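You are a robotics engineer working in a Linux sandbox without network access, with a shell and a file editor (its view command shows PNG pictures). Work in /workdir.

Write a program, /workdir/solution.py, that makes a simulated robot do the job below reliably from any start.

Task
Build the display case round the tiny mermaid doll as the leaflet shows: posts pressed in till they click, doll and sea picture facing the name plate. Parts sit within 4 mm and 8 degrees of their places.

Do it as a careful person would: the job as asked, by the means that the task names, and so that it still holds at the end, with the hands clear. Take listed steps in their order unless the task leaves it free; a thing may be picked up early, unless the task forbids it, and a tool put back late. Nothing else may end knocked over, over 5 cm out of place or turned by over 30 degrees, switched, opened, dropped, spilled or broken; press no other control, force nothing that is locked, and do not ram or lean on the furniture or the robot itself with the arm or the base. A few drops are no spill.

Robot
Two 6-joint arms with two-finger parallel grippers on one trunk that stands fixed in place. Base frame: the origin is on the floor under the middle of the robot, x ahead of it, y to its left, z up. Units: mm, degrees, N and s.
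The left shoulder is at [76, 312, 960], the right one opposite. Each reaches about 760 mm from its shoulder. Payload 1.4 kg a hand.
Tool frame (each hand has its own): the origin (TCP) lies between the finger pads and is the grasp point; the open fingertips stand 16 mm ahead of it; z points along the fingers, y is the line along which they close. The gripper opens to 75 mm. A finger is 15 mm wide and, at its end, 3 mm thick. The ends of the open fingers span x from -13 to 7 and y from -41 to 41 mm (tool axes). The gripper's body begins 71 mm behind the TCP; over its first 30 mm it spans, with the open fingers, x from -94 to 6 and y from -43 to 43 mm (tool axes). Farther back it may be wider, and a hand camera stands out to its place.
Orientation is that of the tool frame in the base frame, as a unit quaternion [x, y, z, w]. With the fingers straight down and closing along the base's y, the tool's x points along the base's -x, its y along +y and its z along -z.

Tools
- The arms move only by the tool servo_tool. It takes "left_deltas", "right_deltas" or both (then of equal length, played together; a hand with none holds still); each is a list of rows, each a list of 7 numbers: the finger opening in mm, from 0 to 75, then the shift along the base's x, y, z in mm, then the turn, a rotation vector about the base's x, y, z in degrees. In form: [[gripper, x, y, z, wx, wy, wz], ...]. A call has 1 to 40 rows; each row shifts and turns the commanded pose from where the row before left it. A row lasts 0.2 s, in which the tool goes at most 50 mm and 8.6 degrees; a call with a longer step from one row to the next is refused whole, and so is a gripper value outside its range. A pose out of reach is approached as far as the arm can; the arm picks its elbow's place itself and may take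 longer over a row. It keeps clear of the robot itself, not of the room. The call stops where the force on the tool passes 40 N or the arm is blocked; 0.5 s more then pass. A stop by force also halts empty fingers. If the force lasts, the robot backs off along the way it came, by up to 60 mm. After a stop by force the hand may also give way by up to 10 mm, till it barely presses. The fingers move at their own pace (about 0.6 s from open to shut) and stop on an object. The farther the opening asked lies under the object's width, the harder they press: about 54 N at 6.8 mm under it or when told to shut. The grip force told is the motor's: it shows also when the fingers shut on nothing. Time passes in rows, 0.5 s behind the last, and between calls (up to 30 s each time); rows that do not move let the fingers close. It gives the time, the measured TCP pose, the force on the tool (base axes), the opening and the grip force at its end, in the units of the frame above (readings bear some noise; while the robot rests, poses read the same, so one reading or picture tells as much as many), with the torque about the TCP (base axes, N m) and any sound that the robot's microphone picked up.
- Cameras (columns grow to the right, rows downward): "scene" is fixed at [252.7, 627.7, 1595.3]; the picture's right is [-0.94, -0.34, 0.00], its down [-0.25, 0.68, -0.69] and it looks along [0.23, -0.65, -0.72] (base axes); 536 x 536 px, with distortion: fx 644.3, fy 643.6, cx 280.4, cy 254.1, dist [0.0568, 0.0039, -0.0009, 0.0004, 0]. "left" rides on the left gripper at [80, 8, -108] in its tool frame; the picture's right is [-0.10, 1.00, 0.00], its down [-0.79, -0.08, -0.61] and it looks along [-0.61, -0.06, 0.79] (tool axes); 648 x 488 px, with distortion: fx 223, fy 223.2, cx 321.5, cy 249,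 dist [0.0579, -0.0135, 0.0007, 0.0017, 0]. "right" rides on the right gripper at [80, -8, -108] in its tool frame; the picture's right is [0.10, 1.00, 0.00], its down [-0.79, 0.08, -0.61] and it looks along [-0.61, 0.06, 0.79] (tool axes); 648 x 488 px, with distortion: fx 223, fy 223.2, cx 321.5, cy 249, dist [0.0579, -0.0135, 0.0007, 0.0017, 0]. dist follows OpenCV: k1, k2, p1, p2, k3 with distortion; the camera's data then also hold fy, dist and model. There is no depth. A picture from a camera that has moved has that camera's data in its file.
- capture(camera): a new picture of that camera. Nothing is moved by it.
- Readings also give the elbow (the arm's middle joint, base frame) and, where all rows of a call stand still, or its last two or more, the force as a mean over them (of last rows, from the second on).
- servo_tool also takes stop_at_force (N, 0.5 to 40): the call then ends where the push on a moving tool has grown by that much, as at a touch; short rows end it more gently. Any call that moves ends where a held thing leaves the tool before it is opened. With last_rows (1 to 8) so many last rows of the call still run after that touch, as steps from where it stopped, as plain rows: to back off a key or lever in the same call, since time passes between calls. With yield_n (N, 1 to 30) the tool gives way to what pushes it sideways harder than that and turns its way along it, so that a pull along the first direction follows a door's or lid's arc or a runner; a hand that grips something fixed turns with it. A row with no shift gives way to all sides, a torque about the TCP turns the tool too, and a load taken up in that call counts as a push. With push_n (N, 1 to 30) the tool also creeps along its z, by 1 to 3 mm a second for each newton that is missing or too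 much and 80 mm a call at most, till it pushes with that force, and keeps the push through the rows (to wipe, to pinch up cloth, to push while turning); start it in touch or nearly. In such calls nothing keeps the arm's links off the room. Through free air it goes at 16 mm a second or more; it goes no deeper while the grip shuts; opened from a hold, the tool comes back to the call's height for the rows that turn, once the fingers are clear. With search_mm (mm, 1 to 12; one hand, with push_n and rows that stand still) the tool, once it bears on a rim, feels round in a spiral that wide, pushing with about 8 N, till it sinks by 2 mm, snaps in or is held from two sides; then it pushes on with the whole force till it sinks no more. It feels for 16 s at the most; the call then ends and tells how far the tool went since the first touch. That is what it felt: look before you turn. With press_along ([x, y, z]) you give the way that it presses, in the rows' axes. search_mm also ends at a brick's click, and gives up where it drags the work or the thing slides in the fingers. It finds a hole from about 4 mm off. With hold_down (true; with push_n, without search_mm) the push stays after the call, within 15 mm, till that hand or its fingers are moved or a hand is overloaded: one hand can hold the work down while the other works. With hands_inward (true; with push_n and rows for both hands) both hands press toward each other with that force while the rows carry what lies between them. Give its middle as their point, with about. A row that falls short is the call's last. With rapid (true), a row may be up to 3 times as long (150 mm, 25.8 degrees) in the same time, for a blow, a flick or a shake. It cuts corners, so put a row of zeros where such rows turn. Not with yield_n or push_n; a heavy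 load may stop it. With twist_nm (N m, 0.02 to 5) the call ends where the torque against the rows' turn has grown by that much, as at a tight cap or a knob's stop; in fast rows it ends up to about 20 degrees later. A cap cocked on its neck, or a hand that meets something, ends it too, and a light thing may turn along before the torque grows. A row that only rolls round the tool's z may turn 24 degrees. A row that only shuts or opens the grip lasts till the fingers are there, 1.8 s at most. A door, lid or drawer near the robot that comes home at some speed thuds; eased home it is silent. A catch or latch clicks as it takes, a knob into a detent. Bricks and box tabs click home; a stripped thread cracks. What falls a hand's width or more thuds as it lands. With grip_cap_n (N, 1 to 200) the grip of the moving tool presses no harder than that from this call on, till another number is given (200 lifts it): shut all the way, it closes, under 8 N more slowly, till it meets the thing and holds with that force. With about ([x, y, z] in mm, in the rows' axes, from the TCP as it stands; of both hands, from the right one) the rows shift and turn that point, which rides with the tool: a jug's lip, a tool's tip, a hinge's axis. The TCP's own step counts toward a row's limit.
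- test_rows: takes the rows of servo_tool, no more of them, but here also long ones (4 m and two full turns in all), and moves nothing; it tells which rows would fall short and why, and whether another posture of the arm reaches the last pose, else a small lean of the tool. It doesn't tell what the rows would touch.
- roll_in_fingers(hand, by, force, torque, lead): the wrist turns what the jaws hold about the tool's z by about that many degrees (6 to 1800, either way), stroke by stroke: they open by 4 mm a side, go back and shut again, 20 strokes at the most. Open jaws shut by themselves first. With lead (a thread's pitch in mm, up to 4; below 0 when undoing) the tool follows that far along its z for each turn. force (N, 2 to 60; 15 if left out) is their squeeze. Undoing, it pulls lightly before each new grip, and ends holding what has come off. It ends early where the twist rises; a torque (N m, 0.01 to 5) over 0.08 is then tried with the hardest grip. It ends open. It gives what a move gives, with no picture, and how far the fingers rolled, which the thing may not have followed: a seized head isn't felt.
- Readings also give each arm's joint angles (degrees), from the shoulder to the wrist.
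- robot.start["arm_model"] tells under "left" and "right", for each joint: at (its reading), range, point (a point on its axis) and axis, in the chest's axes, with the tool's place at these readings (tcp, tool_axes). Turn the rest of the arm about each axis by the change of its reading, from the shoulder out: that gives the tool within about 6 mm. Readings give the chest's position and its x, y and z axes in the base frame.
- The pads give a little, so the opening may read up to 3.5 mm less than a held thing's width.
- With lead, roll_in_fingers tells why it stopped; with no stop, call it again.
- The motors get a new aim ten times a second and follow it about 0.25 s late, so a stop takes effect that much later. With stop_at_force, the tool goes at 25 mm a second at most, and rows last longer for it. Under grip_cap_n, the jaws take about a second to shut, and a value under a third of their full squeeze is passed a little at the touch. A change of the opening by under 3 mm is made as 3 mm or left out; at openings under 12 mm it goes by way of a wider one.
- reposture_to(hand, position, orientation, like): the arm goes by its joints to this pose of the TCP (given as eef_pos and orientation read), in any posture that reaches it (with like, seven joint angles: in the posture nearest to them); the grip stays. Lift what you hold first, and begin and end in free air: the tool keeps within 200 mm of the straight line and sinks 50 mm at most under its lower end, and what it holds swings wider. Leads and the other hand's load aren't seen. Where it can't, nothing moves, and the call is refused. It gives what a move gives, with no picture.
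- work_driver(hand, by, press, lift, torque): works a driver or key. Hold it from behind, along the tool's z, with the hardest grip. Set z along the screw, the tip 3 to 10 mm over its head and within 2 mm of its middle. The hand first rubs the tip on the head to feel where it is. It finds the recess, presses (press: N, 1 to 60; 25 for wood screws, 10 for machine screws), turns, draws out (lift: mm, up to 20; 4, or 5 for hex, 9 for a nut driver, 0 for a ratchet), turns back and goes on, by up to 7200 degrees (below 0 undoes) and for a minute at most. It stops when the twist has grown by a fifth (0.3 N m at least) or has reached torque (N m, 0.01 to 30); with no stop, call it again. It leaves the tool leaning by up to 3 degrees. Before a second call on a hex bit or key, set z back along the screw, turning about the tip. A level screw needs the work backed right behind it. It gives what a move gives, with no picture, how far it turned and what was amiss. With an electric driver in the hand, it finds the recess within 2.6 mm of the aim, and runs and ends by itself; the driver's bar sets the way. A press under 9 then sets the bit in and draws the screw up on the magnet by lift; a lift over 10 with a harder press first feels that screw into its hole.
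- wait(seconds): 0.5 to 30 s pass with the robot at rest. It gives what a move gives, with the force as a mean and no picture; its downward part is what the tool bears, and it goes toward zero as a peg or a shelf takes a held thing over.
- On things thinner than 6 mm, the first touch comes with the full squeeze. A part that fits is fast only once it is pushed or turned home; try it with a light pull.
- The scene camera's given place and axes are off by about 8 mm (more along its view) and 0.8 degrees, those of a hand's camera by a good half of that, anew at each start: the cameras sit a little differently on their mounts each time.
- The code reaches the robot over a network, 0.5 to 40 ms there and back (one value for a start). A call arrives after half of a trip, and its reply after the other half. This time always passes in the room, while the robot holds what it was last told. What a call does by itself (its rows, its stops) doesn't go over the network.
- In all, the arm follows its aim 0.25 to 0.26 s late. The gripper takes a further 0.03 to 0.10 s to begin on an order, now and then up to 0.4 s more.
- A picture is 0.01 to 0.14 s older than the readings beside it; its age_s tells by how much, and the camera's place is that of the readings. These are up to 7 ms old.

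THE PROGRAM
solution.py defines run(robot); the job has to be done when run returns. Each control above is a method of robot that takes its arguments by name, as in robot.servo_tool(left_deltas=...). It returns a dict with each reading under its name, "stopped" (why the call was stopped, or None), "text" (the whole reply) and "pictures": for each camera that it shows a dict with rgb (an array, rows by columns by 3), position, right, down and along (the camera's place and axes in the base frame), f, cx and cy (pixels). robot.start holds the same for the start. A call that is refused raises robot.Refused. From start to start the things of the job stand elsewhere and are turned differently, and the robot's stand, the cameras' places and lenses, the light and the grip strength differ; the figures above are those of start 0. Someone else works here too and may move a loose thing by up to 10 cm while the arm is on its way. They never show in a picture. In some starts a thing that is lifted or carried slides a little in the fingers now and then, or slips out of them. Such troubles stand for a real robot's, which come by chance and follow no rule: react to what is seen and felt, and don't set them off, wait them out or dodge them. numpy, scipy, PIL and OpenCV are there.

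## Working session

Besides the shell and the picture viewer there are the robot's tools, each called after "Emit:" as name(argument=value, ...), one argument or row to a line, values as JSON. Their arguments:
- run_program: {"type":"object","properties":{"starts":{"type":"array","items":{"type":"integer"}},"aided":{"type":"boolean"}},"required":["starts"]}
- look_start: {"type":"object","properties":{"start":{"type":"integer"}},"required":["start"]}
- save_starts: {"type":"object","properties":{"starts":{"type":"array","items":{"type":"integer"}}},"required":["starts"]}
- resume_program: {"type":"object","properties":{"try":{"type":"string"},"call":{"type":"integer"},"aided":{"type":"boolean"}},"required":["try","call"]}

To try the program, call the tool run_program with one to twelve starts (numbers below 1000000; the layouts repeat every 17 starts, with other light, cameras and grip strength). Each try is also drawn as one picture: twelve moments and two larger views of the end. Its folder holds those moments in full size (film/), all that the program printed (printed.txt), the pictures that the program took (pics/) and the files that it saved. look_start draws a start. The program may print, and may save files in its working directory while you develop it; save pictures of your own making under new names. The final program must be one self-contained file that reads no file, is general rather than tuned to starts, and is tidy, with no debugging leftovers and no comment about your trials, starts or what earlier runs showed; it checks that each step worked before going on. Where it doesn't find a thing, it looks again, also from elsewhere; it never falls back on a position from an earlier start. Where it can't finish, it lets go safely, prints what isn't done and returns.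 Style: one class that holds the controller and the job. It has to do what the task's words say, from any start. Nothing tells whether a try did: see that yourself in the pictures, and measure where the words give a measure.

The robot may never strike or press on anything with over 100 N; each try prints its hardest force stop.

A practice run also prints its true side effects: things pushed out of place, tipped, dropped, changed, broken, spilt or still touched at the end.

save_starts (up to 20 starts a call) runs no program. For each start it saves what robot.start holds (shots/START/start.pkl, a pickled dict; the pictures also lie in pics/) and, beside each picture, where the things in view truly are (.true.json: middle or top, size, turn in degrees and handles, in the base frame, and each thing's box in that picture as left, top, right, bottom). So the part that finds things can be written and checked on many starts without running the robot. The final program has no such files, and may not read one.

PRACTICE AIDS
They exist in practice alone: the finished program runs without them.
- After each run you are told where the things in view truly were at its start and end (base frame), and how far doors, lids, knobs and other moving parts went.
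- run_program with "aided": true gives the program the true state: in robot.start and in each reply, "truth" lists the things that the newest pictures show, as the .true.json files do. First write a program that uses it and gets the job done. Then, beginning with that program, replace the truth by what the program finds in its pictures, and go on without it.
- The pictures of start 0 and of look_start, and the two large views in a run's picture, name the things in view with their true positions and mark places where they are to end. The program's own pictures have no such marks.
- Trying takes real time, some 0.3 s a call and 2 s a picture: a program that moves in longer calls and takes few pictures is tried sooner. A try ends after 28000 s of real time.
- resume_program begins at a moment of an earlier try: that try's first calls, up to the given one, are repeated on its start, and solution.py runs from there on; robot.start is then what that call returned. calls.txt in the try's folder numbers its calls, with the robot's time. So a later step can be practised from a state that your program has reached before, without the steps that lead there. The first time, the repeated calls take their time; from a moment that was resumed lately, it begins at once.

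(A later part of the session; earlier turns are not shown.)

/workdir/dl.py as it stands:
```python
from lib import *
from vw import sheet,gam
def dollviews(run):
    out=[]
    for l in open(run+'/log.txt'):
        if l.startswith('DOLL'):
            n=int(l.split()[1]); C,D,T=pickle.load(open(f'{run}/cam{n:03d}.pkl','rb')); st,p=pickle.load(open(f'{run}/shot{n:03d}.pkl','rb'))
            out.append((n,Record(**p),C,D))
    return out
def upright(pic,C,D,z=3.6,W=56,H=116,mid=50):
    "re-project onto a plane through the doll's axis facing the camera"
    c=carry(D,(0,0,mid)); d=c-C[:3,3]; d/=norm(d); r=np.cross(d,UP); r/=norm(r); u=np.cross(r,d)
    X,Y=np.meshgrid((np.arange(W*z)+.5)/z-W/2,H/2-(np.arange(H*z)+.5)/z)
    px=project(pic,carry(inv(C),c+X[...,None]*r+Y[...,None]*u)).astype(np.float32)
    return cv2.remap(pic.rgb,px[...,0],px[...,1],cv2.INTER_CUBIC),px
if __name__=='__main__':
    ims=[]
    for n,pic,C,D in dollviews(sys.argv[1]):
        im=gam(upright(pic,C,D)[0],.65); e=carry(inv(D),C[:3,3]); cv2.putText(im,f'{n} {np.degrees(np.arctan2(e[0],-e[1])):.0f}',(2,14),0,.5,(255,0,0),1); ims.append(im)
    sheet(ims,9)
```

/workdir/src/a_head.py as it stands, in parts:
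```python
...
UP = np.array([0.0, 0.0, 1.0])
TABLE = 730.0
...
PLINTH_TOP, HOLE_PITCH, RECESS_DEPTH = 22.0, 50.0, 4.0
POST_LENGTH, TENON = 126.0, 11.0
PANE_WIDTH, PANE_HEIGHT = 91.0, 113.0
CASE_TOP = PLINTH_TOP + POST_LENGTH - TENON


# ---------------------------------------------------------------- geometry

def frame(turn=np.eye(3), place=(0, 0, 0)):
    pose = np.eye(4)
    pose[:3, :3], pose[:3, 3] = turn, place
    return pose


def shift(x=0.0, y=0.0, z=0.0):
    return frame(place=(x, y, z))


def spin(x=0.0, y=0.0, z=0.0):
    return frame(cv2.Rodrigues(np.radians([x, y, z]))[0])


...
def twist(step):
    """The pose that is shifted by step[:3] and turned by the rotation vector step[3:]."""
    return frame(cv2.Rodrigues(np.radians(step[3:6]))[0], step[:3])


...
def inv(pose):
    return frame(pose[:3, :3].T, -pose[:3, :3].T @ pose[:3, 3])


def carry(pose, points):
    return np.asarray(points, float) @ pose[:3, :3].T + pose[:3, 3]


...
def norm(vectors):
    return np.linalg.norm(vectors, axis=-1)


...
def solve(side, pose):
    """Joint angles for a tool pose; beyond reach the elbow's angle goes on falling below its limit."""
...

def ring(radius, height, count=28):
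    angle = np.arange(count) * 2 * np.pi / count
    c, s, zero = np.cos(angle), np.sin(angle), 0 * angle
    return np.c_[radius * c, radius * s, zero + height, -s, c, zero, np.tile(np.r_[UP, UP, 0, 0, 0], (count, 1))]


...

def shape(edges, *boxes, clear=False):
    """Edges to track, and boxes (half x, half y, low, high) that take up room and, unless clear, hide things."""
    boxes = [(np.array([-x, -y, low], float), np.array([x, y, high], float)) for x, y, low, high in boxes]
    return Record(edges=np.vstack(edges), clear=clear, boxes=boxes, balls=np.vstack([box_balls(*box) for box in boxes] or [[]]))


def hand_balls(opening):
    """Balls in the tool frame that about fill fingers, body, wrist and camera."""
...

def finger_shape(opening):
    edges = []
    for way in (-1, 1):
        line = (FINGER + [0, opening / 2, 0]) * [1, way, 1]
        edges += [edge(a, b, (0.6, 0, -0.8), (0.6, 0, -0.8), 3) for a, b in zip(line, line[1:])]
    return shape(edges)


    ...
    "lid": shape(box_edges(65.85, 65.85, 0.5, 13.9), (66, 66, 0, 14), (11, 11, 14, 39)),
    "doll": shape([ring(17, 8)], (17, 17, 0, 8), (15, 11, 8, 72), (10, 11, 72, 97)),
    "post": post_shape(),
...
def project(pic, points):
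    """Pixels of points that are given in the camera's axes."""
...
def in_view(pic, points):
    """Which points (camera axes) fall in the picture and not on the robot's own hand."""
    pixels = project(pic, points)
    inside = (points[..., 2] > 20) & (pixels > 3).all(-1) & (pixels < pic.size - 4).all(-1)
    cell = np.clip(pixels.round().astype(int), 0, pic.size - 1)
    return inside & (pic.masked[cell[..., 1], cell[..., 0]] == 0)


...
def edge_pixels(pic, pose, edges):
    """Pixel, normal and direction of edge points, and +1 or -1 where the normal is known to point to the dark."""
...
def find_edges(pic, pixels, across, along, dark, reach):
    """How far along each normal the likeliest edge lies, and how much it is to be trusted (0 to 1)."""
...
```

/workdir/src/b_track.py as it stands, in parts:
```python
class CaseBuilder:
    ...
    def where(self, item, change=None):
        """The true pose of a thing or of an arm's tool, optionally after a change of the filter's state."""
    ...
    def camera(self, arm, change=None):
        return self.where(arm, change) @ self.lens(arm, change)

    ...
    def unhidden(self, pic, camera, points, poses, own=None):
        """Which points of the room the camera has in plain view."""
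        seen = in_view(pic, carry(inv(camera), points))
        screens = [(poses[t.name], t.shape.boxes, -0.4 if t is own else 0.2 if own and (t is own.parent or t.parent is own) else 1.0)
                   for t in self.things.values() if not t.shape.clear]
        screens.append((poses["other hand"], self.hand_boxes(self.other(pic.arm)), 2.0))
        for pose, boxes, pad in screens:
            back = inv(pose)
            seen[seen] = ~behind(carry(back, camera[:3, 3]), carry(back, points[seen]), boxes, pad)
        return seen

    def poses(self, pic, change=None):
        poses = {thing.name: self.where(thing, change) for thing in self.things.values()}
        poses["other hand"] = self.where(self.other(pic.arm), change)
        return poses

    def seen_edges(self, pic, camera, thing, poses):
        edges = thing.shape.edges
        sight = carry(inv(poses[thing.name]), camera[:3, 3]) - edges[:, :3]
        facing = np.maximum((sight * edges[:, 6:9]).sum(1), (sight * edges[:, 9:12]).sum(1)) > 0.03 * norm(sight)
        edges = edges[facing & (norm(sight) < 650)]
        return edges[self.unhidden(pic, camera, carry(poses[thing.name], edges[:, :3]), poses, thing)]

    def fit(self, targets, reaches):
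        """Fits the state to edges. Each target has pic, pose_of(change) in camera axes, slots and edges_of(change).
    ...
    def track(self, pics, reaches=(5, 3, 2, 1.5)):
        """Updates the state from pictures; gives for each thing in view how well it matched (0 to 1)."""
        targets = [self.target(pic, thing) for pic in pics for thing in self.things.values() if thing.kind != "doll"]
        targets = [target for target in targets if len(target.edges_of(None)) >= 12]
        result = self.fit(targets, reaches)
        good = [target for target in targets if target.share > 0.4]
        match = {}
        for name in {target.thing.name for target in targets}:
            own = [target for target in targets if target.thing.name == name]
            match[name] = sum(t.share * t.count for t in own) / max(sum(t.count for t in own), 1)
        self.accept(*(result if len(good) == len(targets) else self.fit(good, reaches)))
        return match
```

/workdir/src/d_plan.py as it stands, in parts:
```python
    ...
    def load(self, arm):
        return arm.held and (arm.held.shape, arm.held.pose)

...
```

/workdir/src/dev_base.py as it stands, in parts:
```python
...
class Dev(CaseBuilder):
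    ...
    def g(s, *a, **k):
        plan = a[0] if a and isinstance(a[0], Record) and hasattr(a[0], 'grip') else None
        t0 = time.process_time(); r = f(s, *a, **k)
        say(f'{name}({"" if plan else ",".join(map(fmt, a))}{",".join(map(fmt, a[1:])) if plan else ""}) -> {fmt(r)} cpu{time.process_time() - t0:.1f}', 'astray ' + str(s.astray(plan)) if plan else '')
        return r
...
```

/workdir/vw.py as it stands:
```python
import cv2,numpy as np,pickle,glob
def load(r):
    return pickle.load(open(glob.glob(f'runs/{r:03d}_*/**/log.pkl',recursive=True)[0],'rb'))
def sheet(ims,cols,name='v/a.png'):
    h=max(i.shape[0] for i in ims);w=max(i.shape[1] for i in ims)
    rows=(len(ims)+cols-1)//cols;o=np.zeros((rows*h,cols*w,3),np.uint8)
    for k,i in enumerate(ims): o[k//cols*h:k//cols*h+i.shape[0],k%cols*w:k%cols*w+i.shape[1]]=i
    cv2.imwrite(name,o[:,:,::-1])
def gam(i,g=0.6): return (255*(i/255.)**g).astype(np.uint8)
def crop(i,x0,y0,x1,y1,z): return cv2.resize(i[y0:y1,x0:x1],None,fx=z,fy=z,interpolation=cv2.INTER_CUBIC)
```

View /workdir/v/a.png

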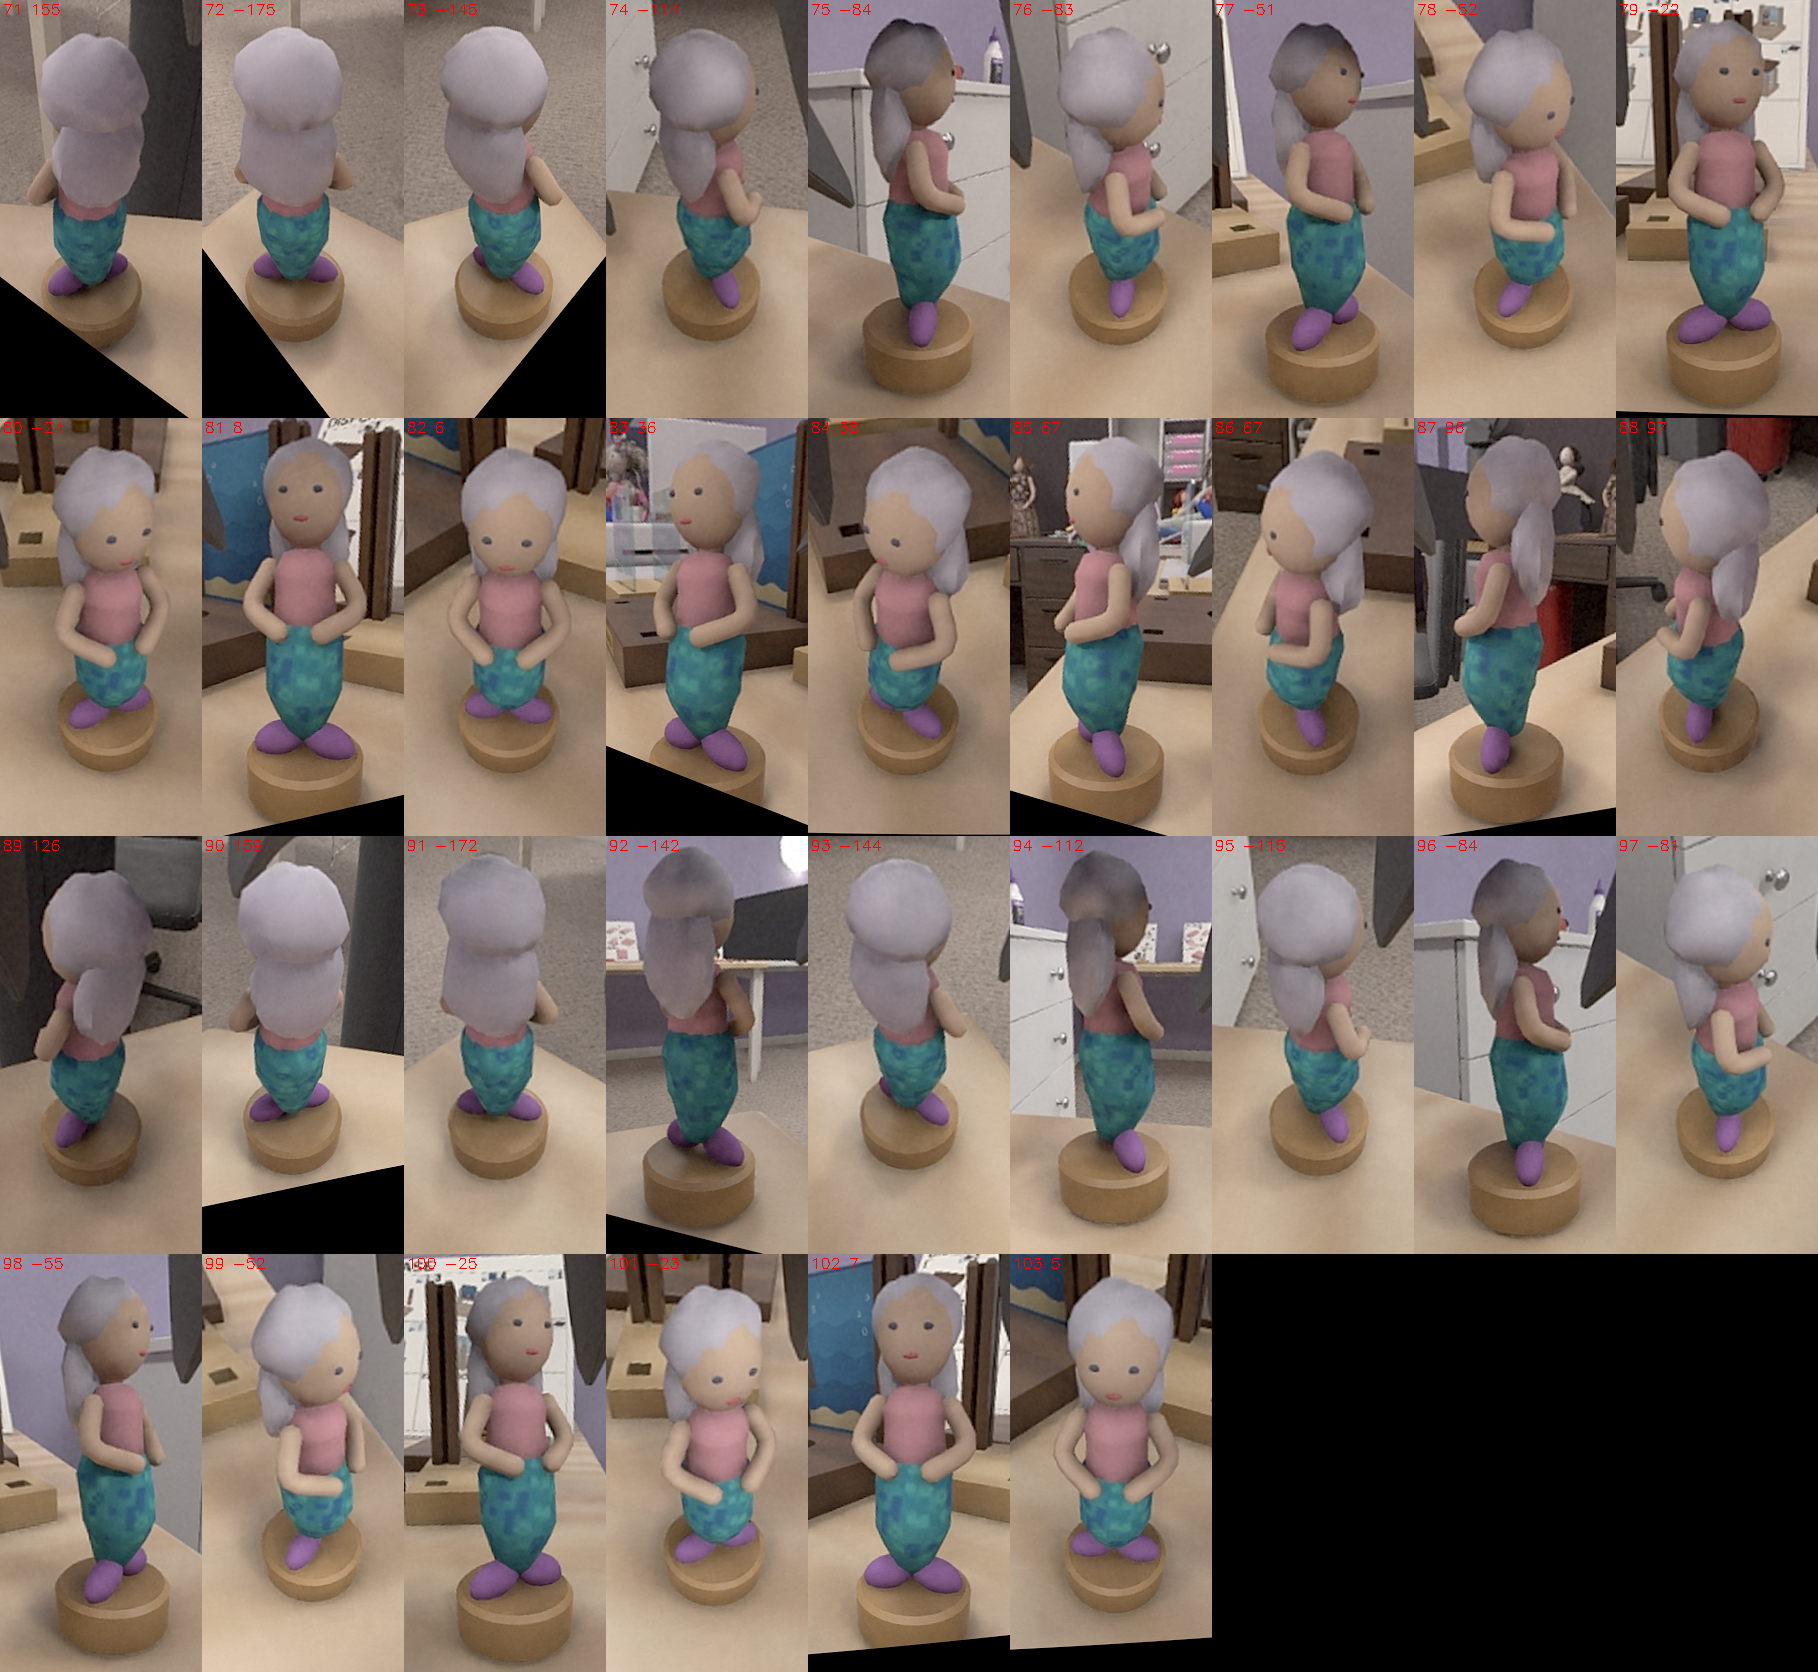

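```bash
cd /workdir && python3 - <<'E'
s=open('/workdir/src/a_head.py').read()
s=s.replace('''def shape(edges, *boxes, clear=False):''','''def shape(edges, *boxes, clear=False, lumps=None):''').replace("return Record(edges=np.vstack(edges), clear=clear, boxes=boxes, balls=","return Record(edges=np.vstack(edges), clear=clear, lumps=lumps, boxes=boxes,\n                  balls=")
s=s.replace('''def finger_shape(''','''def doll_shape():
    """A round foot and ellipsoids (lumps), of which those off the middle come in pairs."""
    rows = [(colour, np.multiply(row, (1, 1, 1, 1, 1, 1, 1, 1, 1) if way > 0 else (-1, 1, 1, 1, 1, 1, 1, -1, -1)))
            for colour, *row in DOLL for way in ((1, -1) if row[0] else (1,))]
    lumps = Record(colours=np.array([colour for colour, _ in rows]), middles=np.array([row[:3] for _, row in rows]),
                   axes=np.array([spin(*row[6:])[:3, :3] * row[3:6] for _, row in rows]))
    return shape([ring(17, 12.6), ring(17, 1.2, upright=True)], (15.5, 15.5, 0, 14), (15, 12, 14, 72), (11, 12, 72, 97), lumps=lumps)


def lump_depths(lumps, eye, points):
    """Where the ray to each point enters each lump, as a share of the way to the point (infinite if it misses)."""
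    back = np.linalg.inv(lumps.axes)
    start, rays = np.einsum("kij,kj->ki", back, eye - lumps.middles), np.einsum("kij,nj->nki", back, points - eye)
    a, b, c = (rays ** 2).sum(2), (rays * start).sum(2), (start ** 2).sum(1) - 1
    return np.where(b * b > a * c * (1 + 1e-6), (-b - np.sqrt(np.abs(b * b - a * c))) / a, np.inf)


def outline(lumps, eye, edges):
    """The edges that the lumps don't hide from the eye, and the lumps' own outlines against other colours."""
    rows = [edges[lump_depths(lumps, eye, edges[:, :3]).min(1) > 1]]
    for colour, middle, axes in zip(lumps.colours, lumps.middles, lumps.axes):
        toward = np.linalg.solve(axes, eye - middle)
        angle = np.linspace(0, 2 * np.pi, int(np.sort(norm(axes.T))[1:].sum()) + 4, endpoint=False)[:, None]
        _, first, second = np.linalg.svd(toward[None])[2]
        round_ = np.cos(angle) * first + np.sin(angle) * second
        places = middle + (toward / (toward @ toward) + np.sqrt(1 - 1 / (toward @ toward)) * round_) @ axes.T
        along = np.cross(toward, round_) @ axes.T
        depths = lump_depths(lumps, eye, places)
        seen = (depths.min(1) > 1) & np.isinf(depths[:, lumps.colours == colour]).all(1)
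        rows.append(np.c_[places, along / norm(along)[:, None], np.zeros((len(places), 9))][seen])
    return np.vstack(rows)


def finger_shape(''')
s=s.replace('''def ring(radius, height, count=28):
    angle = np.arange(count) * 2 * np.pi / count
    c, s, zero = np.cos(angle), np.sin(angle), 0 * angle
    return np.c_[radius * c, radius * s, zero + height, -s, c, zero, np.tile(np.r_[UP, UP, 0, 0, 0], (count, 1))]
''','''def ring(radius, height, upright=False):
    """A round edge that shows from above or, if it is the foot of an upright wall, from outside."""
    angle = np.arange(28) * 2 * np.pi / 28
    out = np.c_[np.cos(angle), np.sin(angle), 0 * angle]
    face = out if upright else 0 * out + UP
    return np.c_[radius * out + height * UP, np.cross(UP, out), face, face, 0 * out]
''')
s=s.replace('''    "doll": shape([ring(17, 8)], (17, 17, 0, 8), (15, 11, 8, 72), (10, 11, 72, 97)),''','''    "doll": doll_shape(),''')
s=s.replace('''CASE_TOP = PLINTH_TOP + POST_LENGTH - TENON
''','''CASE_TOP = PLINTH_TOP + POST_LENGTH - TENON

# The doll above its foot, as ellipsoids: colour, middle, radii and rotation vector.
DOLL = [
    ("skin", 0, -1, 83, 9.5, 10, 12, 0, 0, 0),
    ("hair", 0, 2, 86, 11.5, 11.5, 11, 0, 0, 0),
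    ("hair", 0, 8, 69, 11, 5, 14, 0, 0, 0),
    ("pink", 0, 0, 58, 8.5, 7.5, 16, 0, 0, 0),
    ("skin", 11.5, -1, 60.5, 2.9, 2.9, 9.5, -10, -25, 0),
    ("skin", 9, -6, 53, 9.5, 2.7, 2.7, 0, -15, 38),
    ("teal", 0, 0, 42, 10.5, 10, 13, 0, 0, 0),
    ("teal", 0, -1, 31, 9, 10, 14, 0, 0, 0),
    ("purple", 7.5, 0, 18, 8, 4, 4, 0, 20, 0),
]
''')
open('/workdir/src/a_head.py','w').write(s)
s=open('/workdir/src/b_track.py').read()
s=s.replace('''        edges = thing.shape.edges
        sight = carry(inv(poses[thing.name]), camera[:3, 3]) - edges[:, :3]
''','''        edges, eye = thing.shape.edges, carry(inv(poses[thing.name]), camera[:3, 3])
        sight = eye - edges[:, :3]
''').replace('''        edges = edges[facing & (norm(sight) < 650)]
''','''        edges = edges[facing & (norm(sight) < 650)]
        if thing.shape.lumps:
            edges = outline(thing.shape.lumps, eye, edges)
''').replace("for t in self.things.values() if not t.shape.clear]","for t in self.things.values() if not (t.shape.clear or (t is own and t.shape.lumps))]").replace(' if thing.kind != "doll"]',']')
open('/workdir/src/b_track.py','w').write(s)
E
cat > dfit.py <<'E'
from dl import *
import lib
V=dollviews('runs/011_start0')
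for n,p,C,D in V: p.soft=cv2.GaussianBlur(16*np.sqrt(p.rgb.astype(np.float32)+4),(0,0),.5)
D0=V[0][3]; D0=shift(*D0[:2,3],TABLE)@spin(z=-67)
rows=np.array([r[1:] for r in DOLL],float); cols=[r[0] for r in DOLL]
free=[(i,j) for i in range(len(rows)) for j in range(9) if rows[i,0]!=0 or j in (1,2,3,4,5,6)]
def mk(rows): lib.DOLL[:]=[(c,*r) for c,r in zip(cols,rows)]; return doll_shape()
def edges(sh,T):
    eye=inv(T)[:3,3]; e=sh.edges; s=eye-e[:,:3]; e=e[(s*e[:,6:9]).sum(1)>.03*norm(s)]; return outline(sh.lumps,eye,e)
def sdist(sh,k,eye,pts):  # signed miss (mm) of rays from lump k's outline
    A=sh.lumps.axes[k];B=np.linalg.inv(A);o=B@(eye-sh.lumps.middles[k]);r=(pts-eye)@B.T;r/=norm(r)[:,None];c=o-(r@o)[:,None]*r;d=norm(c)
    return (d-1)/norm((c/d[:,None])@B)
from scipy.optimize import least_squares
Ts=[inv(C)@D0 for n,p,C,D in V]; r0=rows.copy(); dv=np.zeros((len(V),6)); g=np.zeros(6)
for it,reach in enumerate((6,5,4,3,3,2,2,2)):
    sh=mk(rows); obs=[]
    for vi,((n,p,C,D),T0) in enumerate(zip(V,Ts)):
        T=T0@twist(g+dv[vi]); e=edges(sh,T); e=e[in_view(p,carry(T,e[:,:3]))]; eye=inv(T)[:3,3]
        px,ac,al,dk=edge_pixels(p,T,e); m,tr=find_edges(p,px,ac,al,dk,reach); ok=tr>.3
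        u=cv2.undistortPoints((px+m[:,None]*ac)[ok][:,None],np.array([[p.focal[0],0,p.middle[0]],[0,p.focal[1],p.middle[1]],[0,0,1]]),p.dist)[:,0]
        ray=np.c_[u,np.ones(len(u))]*carry(T,e[ok,:3])[:,2:]
        own=np.abs([sdist(sh,k,eye,e[ok,:3]) for k in range(len(sh.lumps.axes))]).argmin(0); own[e[ok,6:9].any(1)]=-1
        obs.append((ray,own,e[ok]))
    def vres(sh,vi,g,d,ring_p):
        ray,own,e=obs[vi]; Ti=inv(Ts[vi]@twist(g+d)); pts=carry(Ti,ray); eye=Ti[:3,3]; r=np.zeros(len(ray))
        for k in set(own):
            s=own==k
            if k>=0: r[s]=sdist(sh,k,eye,pts[s])
            else:
                P=e[s,:3].copy(); P[:,2]+=np.where(P[:,2]>6,ring_p[0],ring_p[1]); nn=np.cross(pts[s]-eye,e[s,3:6]); r[s]=((P-eye)*nn).sum(1)/norm(nn)
        return r
    def unpack(x):
        R=rows.copy()
        for (i,j),v in zip(free,x): R[i,j]=v
        return R
    def res(x):
        R=unpack(x); sh=mk(R); gg=np.r_[x[-4:-2],0,0,0,0]
        return np.concatenate([vres(sh,vi,gg,dv[vi],x[-2:])/.4 for vi in range(len(V))]+[((R-r0)/np.r_[[1.5]*6,[10]*3]).ravel()])
    o=least_squares(res,np.r_[[rows[i,j] for i,j in free],g[:2],0,0],loss='cauchy',max_nfev=6); rows=unpack(o.x); g[:2]=o.x[-4:-2]; sh=mk(rows)
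    for vi in range(len(V)): dv[vi,:3]=least_squares(lambda d:np.r_[vres(sh,vi,g,np.r_[d,0,0,0],o.x[-2:])/.4,d/.4],dv[vi,:3],loss='cauchy',max_nfev=5).x
    print(it,np.median(abs(o.fun))*.4,g[:2],o.x[-2:],dv.mean(0)[:3],flush=True)
for c,r in zip(cols,rows): print('    ("%s", '%c+', '.join(f'{v:.1f}'.replace('.0','') if j<6 else f'{v:.0f}' for j,v in enumerate(r))+'),')
ims=[]
for vi in (0,2,4,6,8,9,10,13,16):
    n,p,C,D=V[vi];T=Ts[vi]@twist(g+dv[vi]); im,px=upright(p,C,C@T); im=gam(im,.65); e=edges(sh,T); q=project(p,carry(T,e[:,:3]))
    from scipy.spatial import cKDTree
    for k in cKDTree(px.reshape(-1,2)).query(q)[1]: cv2.circle(im,(int(k%px.shape[1]),int(k//px.shape[1])),1,(255,0,0),-1)
    ims.append(im)
sheet(ims,9,'v/b.png')
E
python3 dfit.py; python3 - <<'E'
from dl import *
r='runs/011_start0'; ims=[]
C,D=pickle.load(open(r+'/cam104.pkl','rb')); p=Record(**pickle.load(open(r+'/shot104.pkl','rb'))[1]); ims.append(gam(upright(p,C,D,8,50,60,25)[0],.6)); print(carry(inv(D),C[:3,3]))
for n in (105,106):
    C,D=pickle.load(open(r+f'/cam{n}.pkl','rb')); p=Record(**pickle.load(open(r+f'/shot{n}.pkl','rb'))[1]); im=cv2.resize(gam(p.rgb,.5),None,fx=2,fy=2,interpolation=cv2.INTER_CUBIC)
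    for b in hand_balls(75):
        c=carry(inv(C)@D,b[:3]); u=project(p,c)*2
        if b[3]>5: cv2.circle(im,tuple(map(int,u)),int(b[3]*446/c[2]),(255,0,0),1)
    u=(project(p,carry(inv(C)@D,(10,0,-100)))*2).astype(int).clip(300,[1296-350,976-300]); ims.append(im[u[1]-300:u[1]+300,max(u[0]-350,0):u[0]+350])
sheet(ims,3); a=cv2.imread('v/a.png');b=cv2.imread('v/b.png'); sheet([a[:,:,::-1],b[:,:,::-1]],1)
E
```

```text
0 0.7138667386483908 [ 0.97 -1.27] [ 0.46 -0.11] [-0.02  0.   -0.  ]
1 0.4302114212131752 [ 1.49 -2.25] [-0.25  0.04] [ 0.08 -0.01  0.1 ]
2 0.30512620297938897 [ 1.62 -2.38] [-0.32  0.26] [ 0.14 -0.07  0.16]
3 0.24692176165664687 [ 1.69 -2.36] [-0.4   0.44] [ 0.16 -0.03  0.19]
4 0.2246411024971673 [ 1.71 -2.37] [-0.38  0.31] [0.16 0.02 0.26]
5 0.18769811655191898 [ 1.73 -2.38] [-0.47  0.42] [0.15 0.06 0.29]
6 0.18184124917063094 [ 1.73 -2.37] [-0.38  0.32] [0.17 0.06 0.28]
7 0.17425447387598572 [ 1.73 -2.37] [-0.37  0.33] [0.17 0.04 0.27]
    ("skin", 0, 0.8, 84.5, 9.7, 10, 13, -10, 0, 0),
    ("hair", 0, 3.7, 86.8, 11.5, 11.1, 10.1, -65, 0, 0),
    ("hair", 0, 7.8, 72.3, 11, 4.7, 15.8, 1, 0, 0),
    ("pink", 0, 0.2, 58, 8.5, 8.3, 15.9, 4, 0, 0),
    ("skin", 11.9, -1.2, 61.4, 2.7, 2.9, 8.2, -14, -24, 6),
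    ("skin", 9, -4.6, 52.2, 9.2, -0.3, 3.3, 4, -7, 44),
    ("teal", 0, -0.6, 44.7, 10.5, 10.8, 12.2, -408, 0, 0),
    ("teal", 0, -2.2, 38.8, 10.2, 10.2, 19.7, 6, 0, 0),
    ("purple", 7.8, 2.3, 17, 8.3, 1.5, 3.8, -8, 19, -2),
[110.76 -42.86  82.3 ]
```

View /workdir/v/a.png

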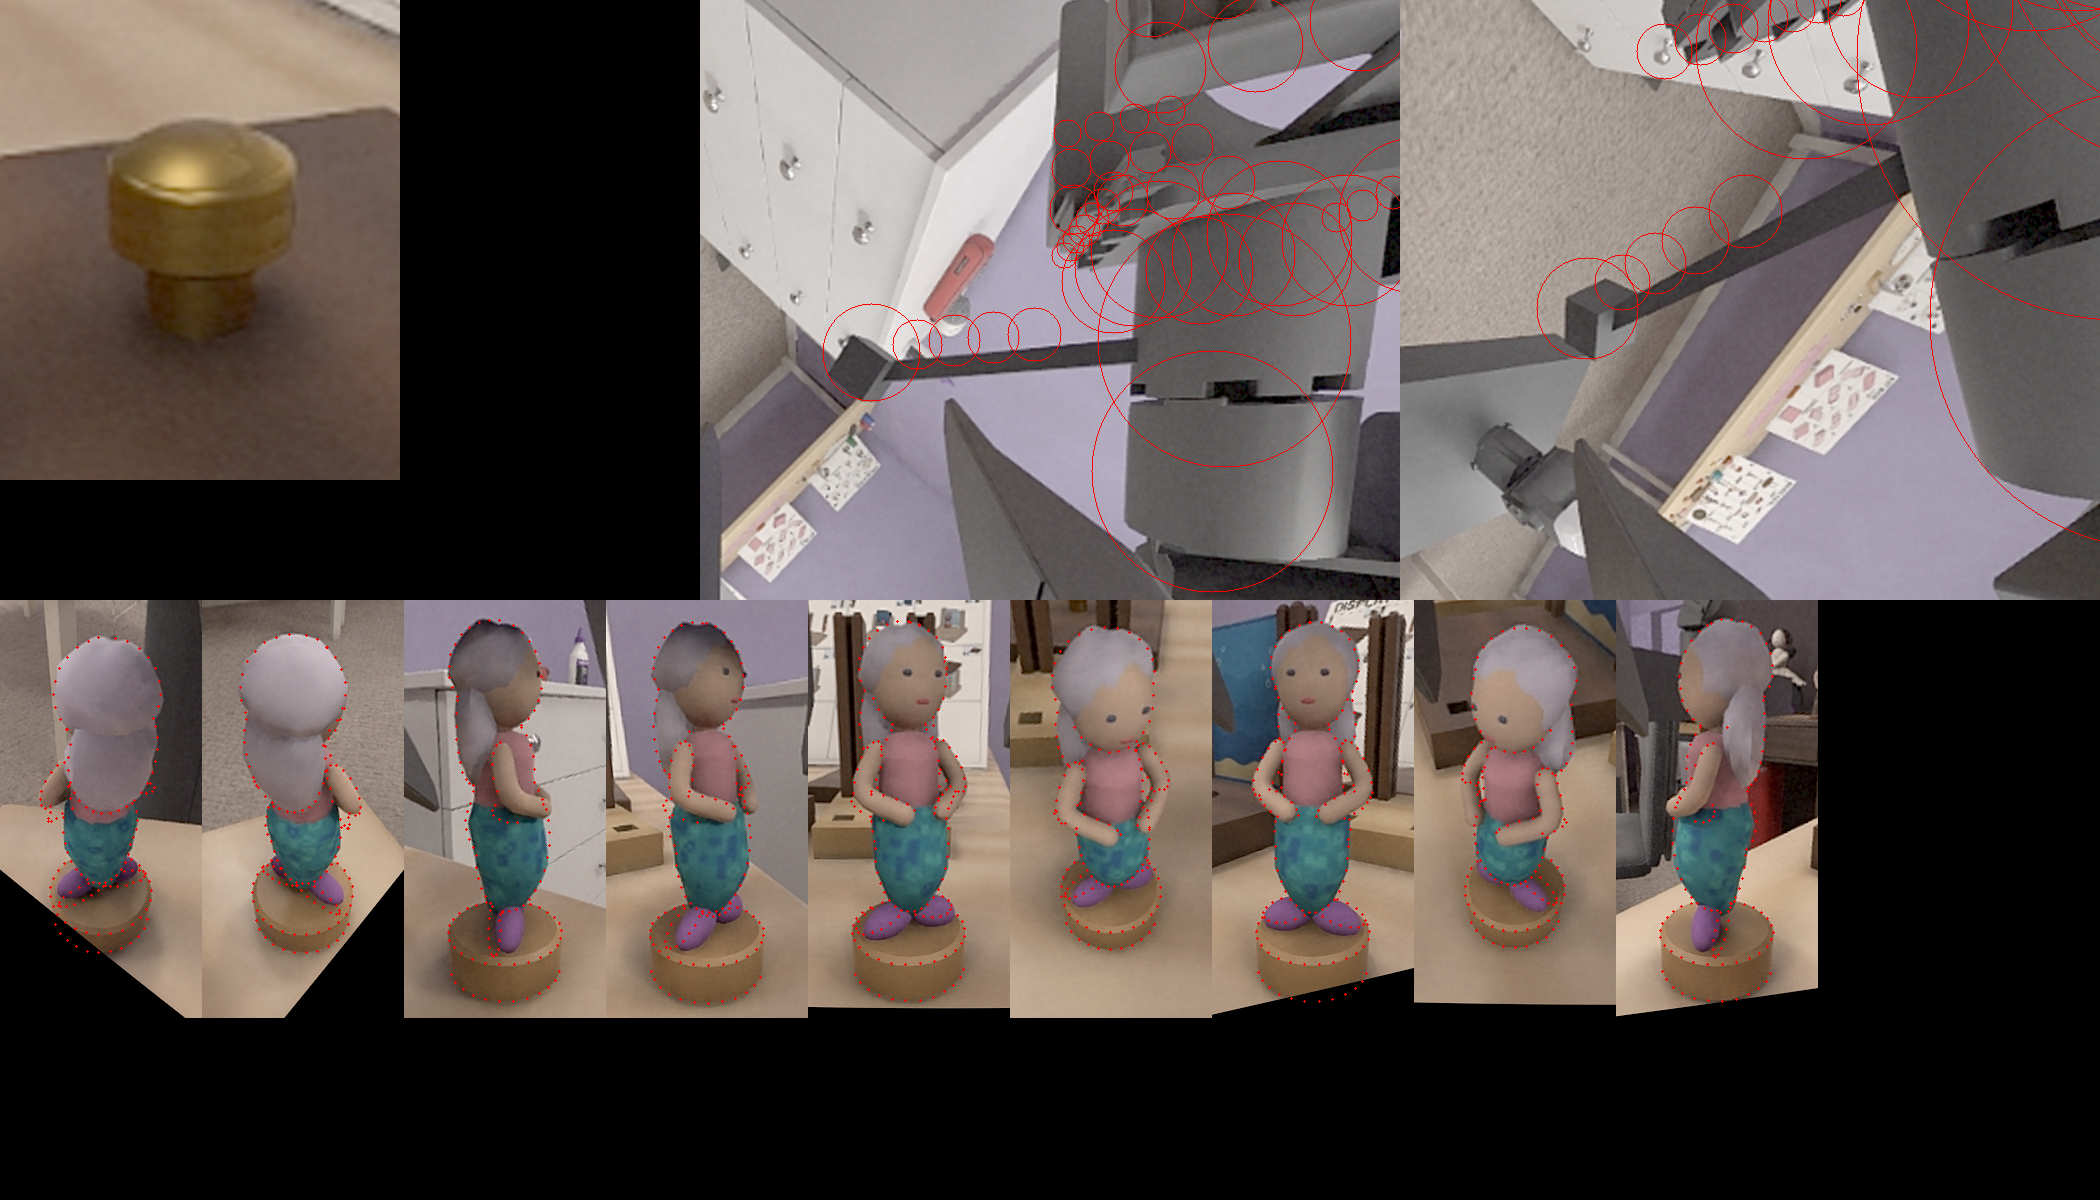

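```bash
cd /workdir; ls; wc -l src/*
```

```text
__pycache__
ba.py
cams.pkl
dev.py
dfit.py
dl.py
fing.py
geom.pkl
k0.py
kin.py
lg.sh
lib.py
mk.sh
mk2.sh
p1.py
p2.py
p3.py
pics
runs
shots
solution.py
src
start0
t1.py
t2.py
t3.py
t4.py
t5.py
t6.py
v
vis.py
vw.py
  473 src/a_head.py
  222 src/b_track.py
   91 src/c_move.py
  144 src/d_plan.py
   72 src/dev_base.py
   34 src/dev_e1.py
   29 src/dev_e2.py
   13 src/dev_e3.py
  144 src/f_job.py
 1222 total
```

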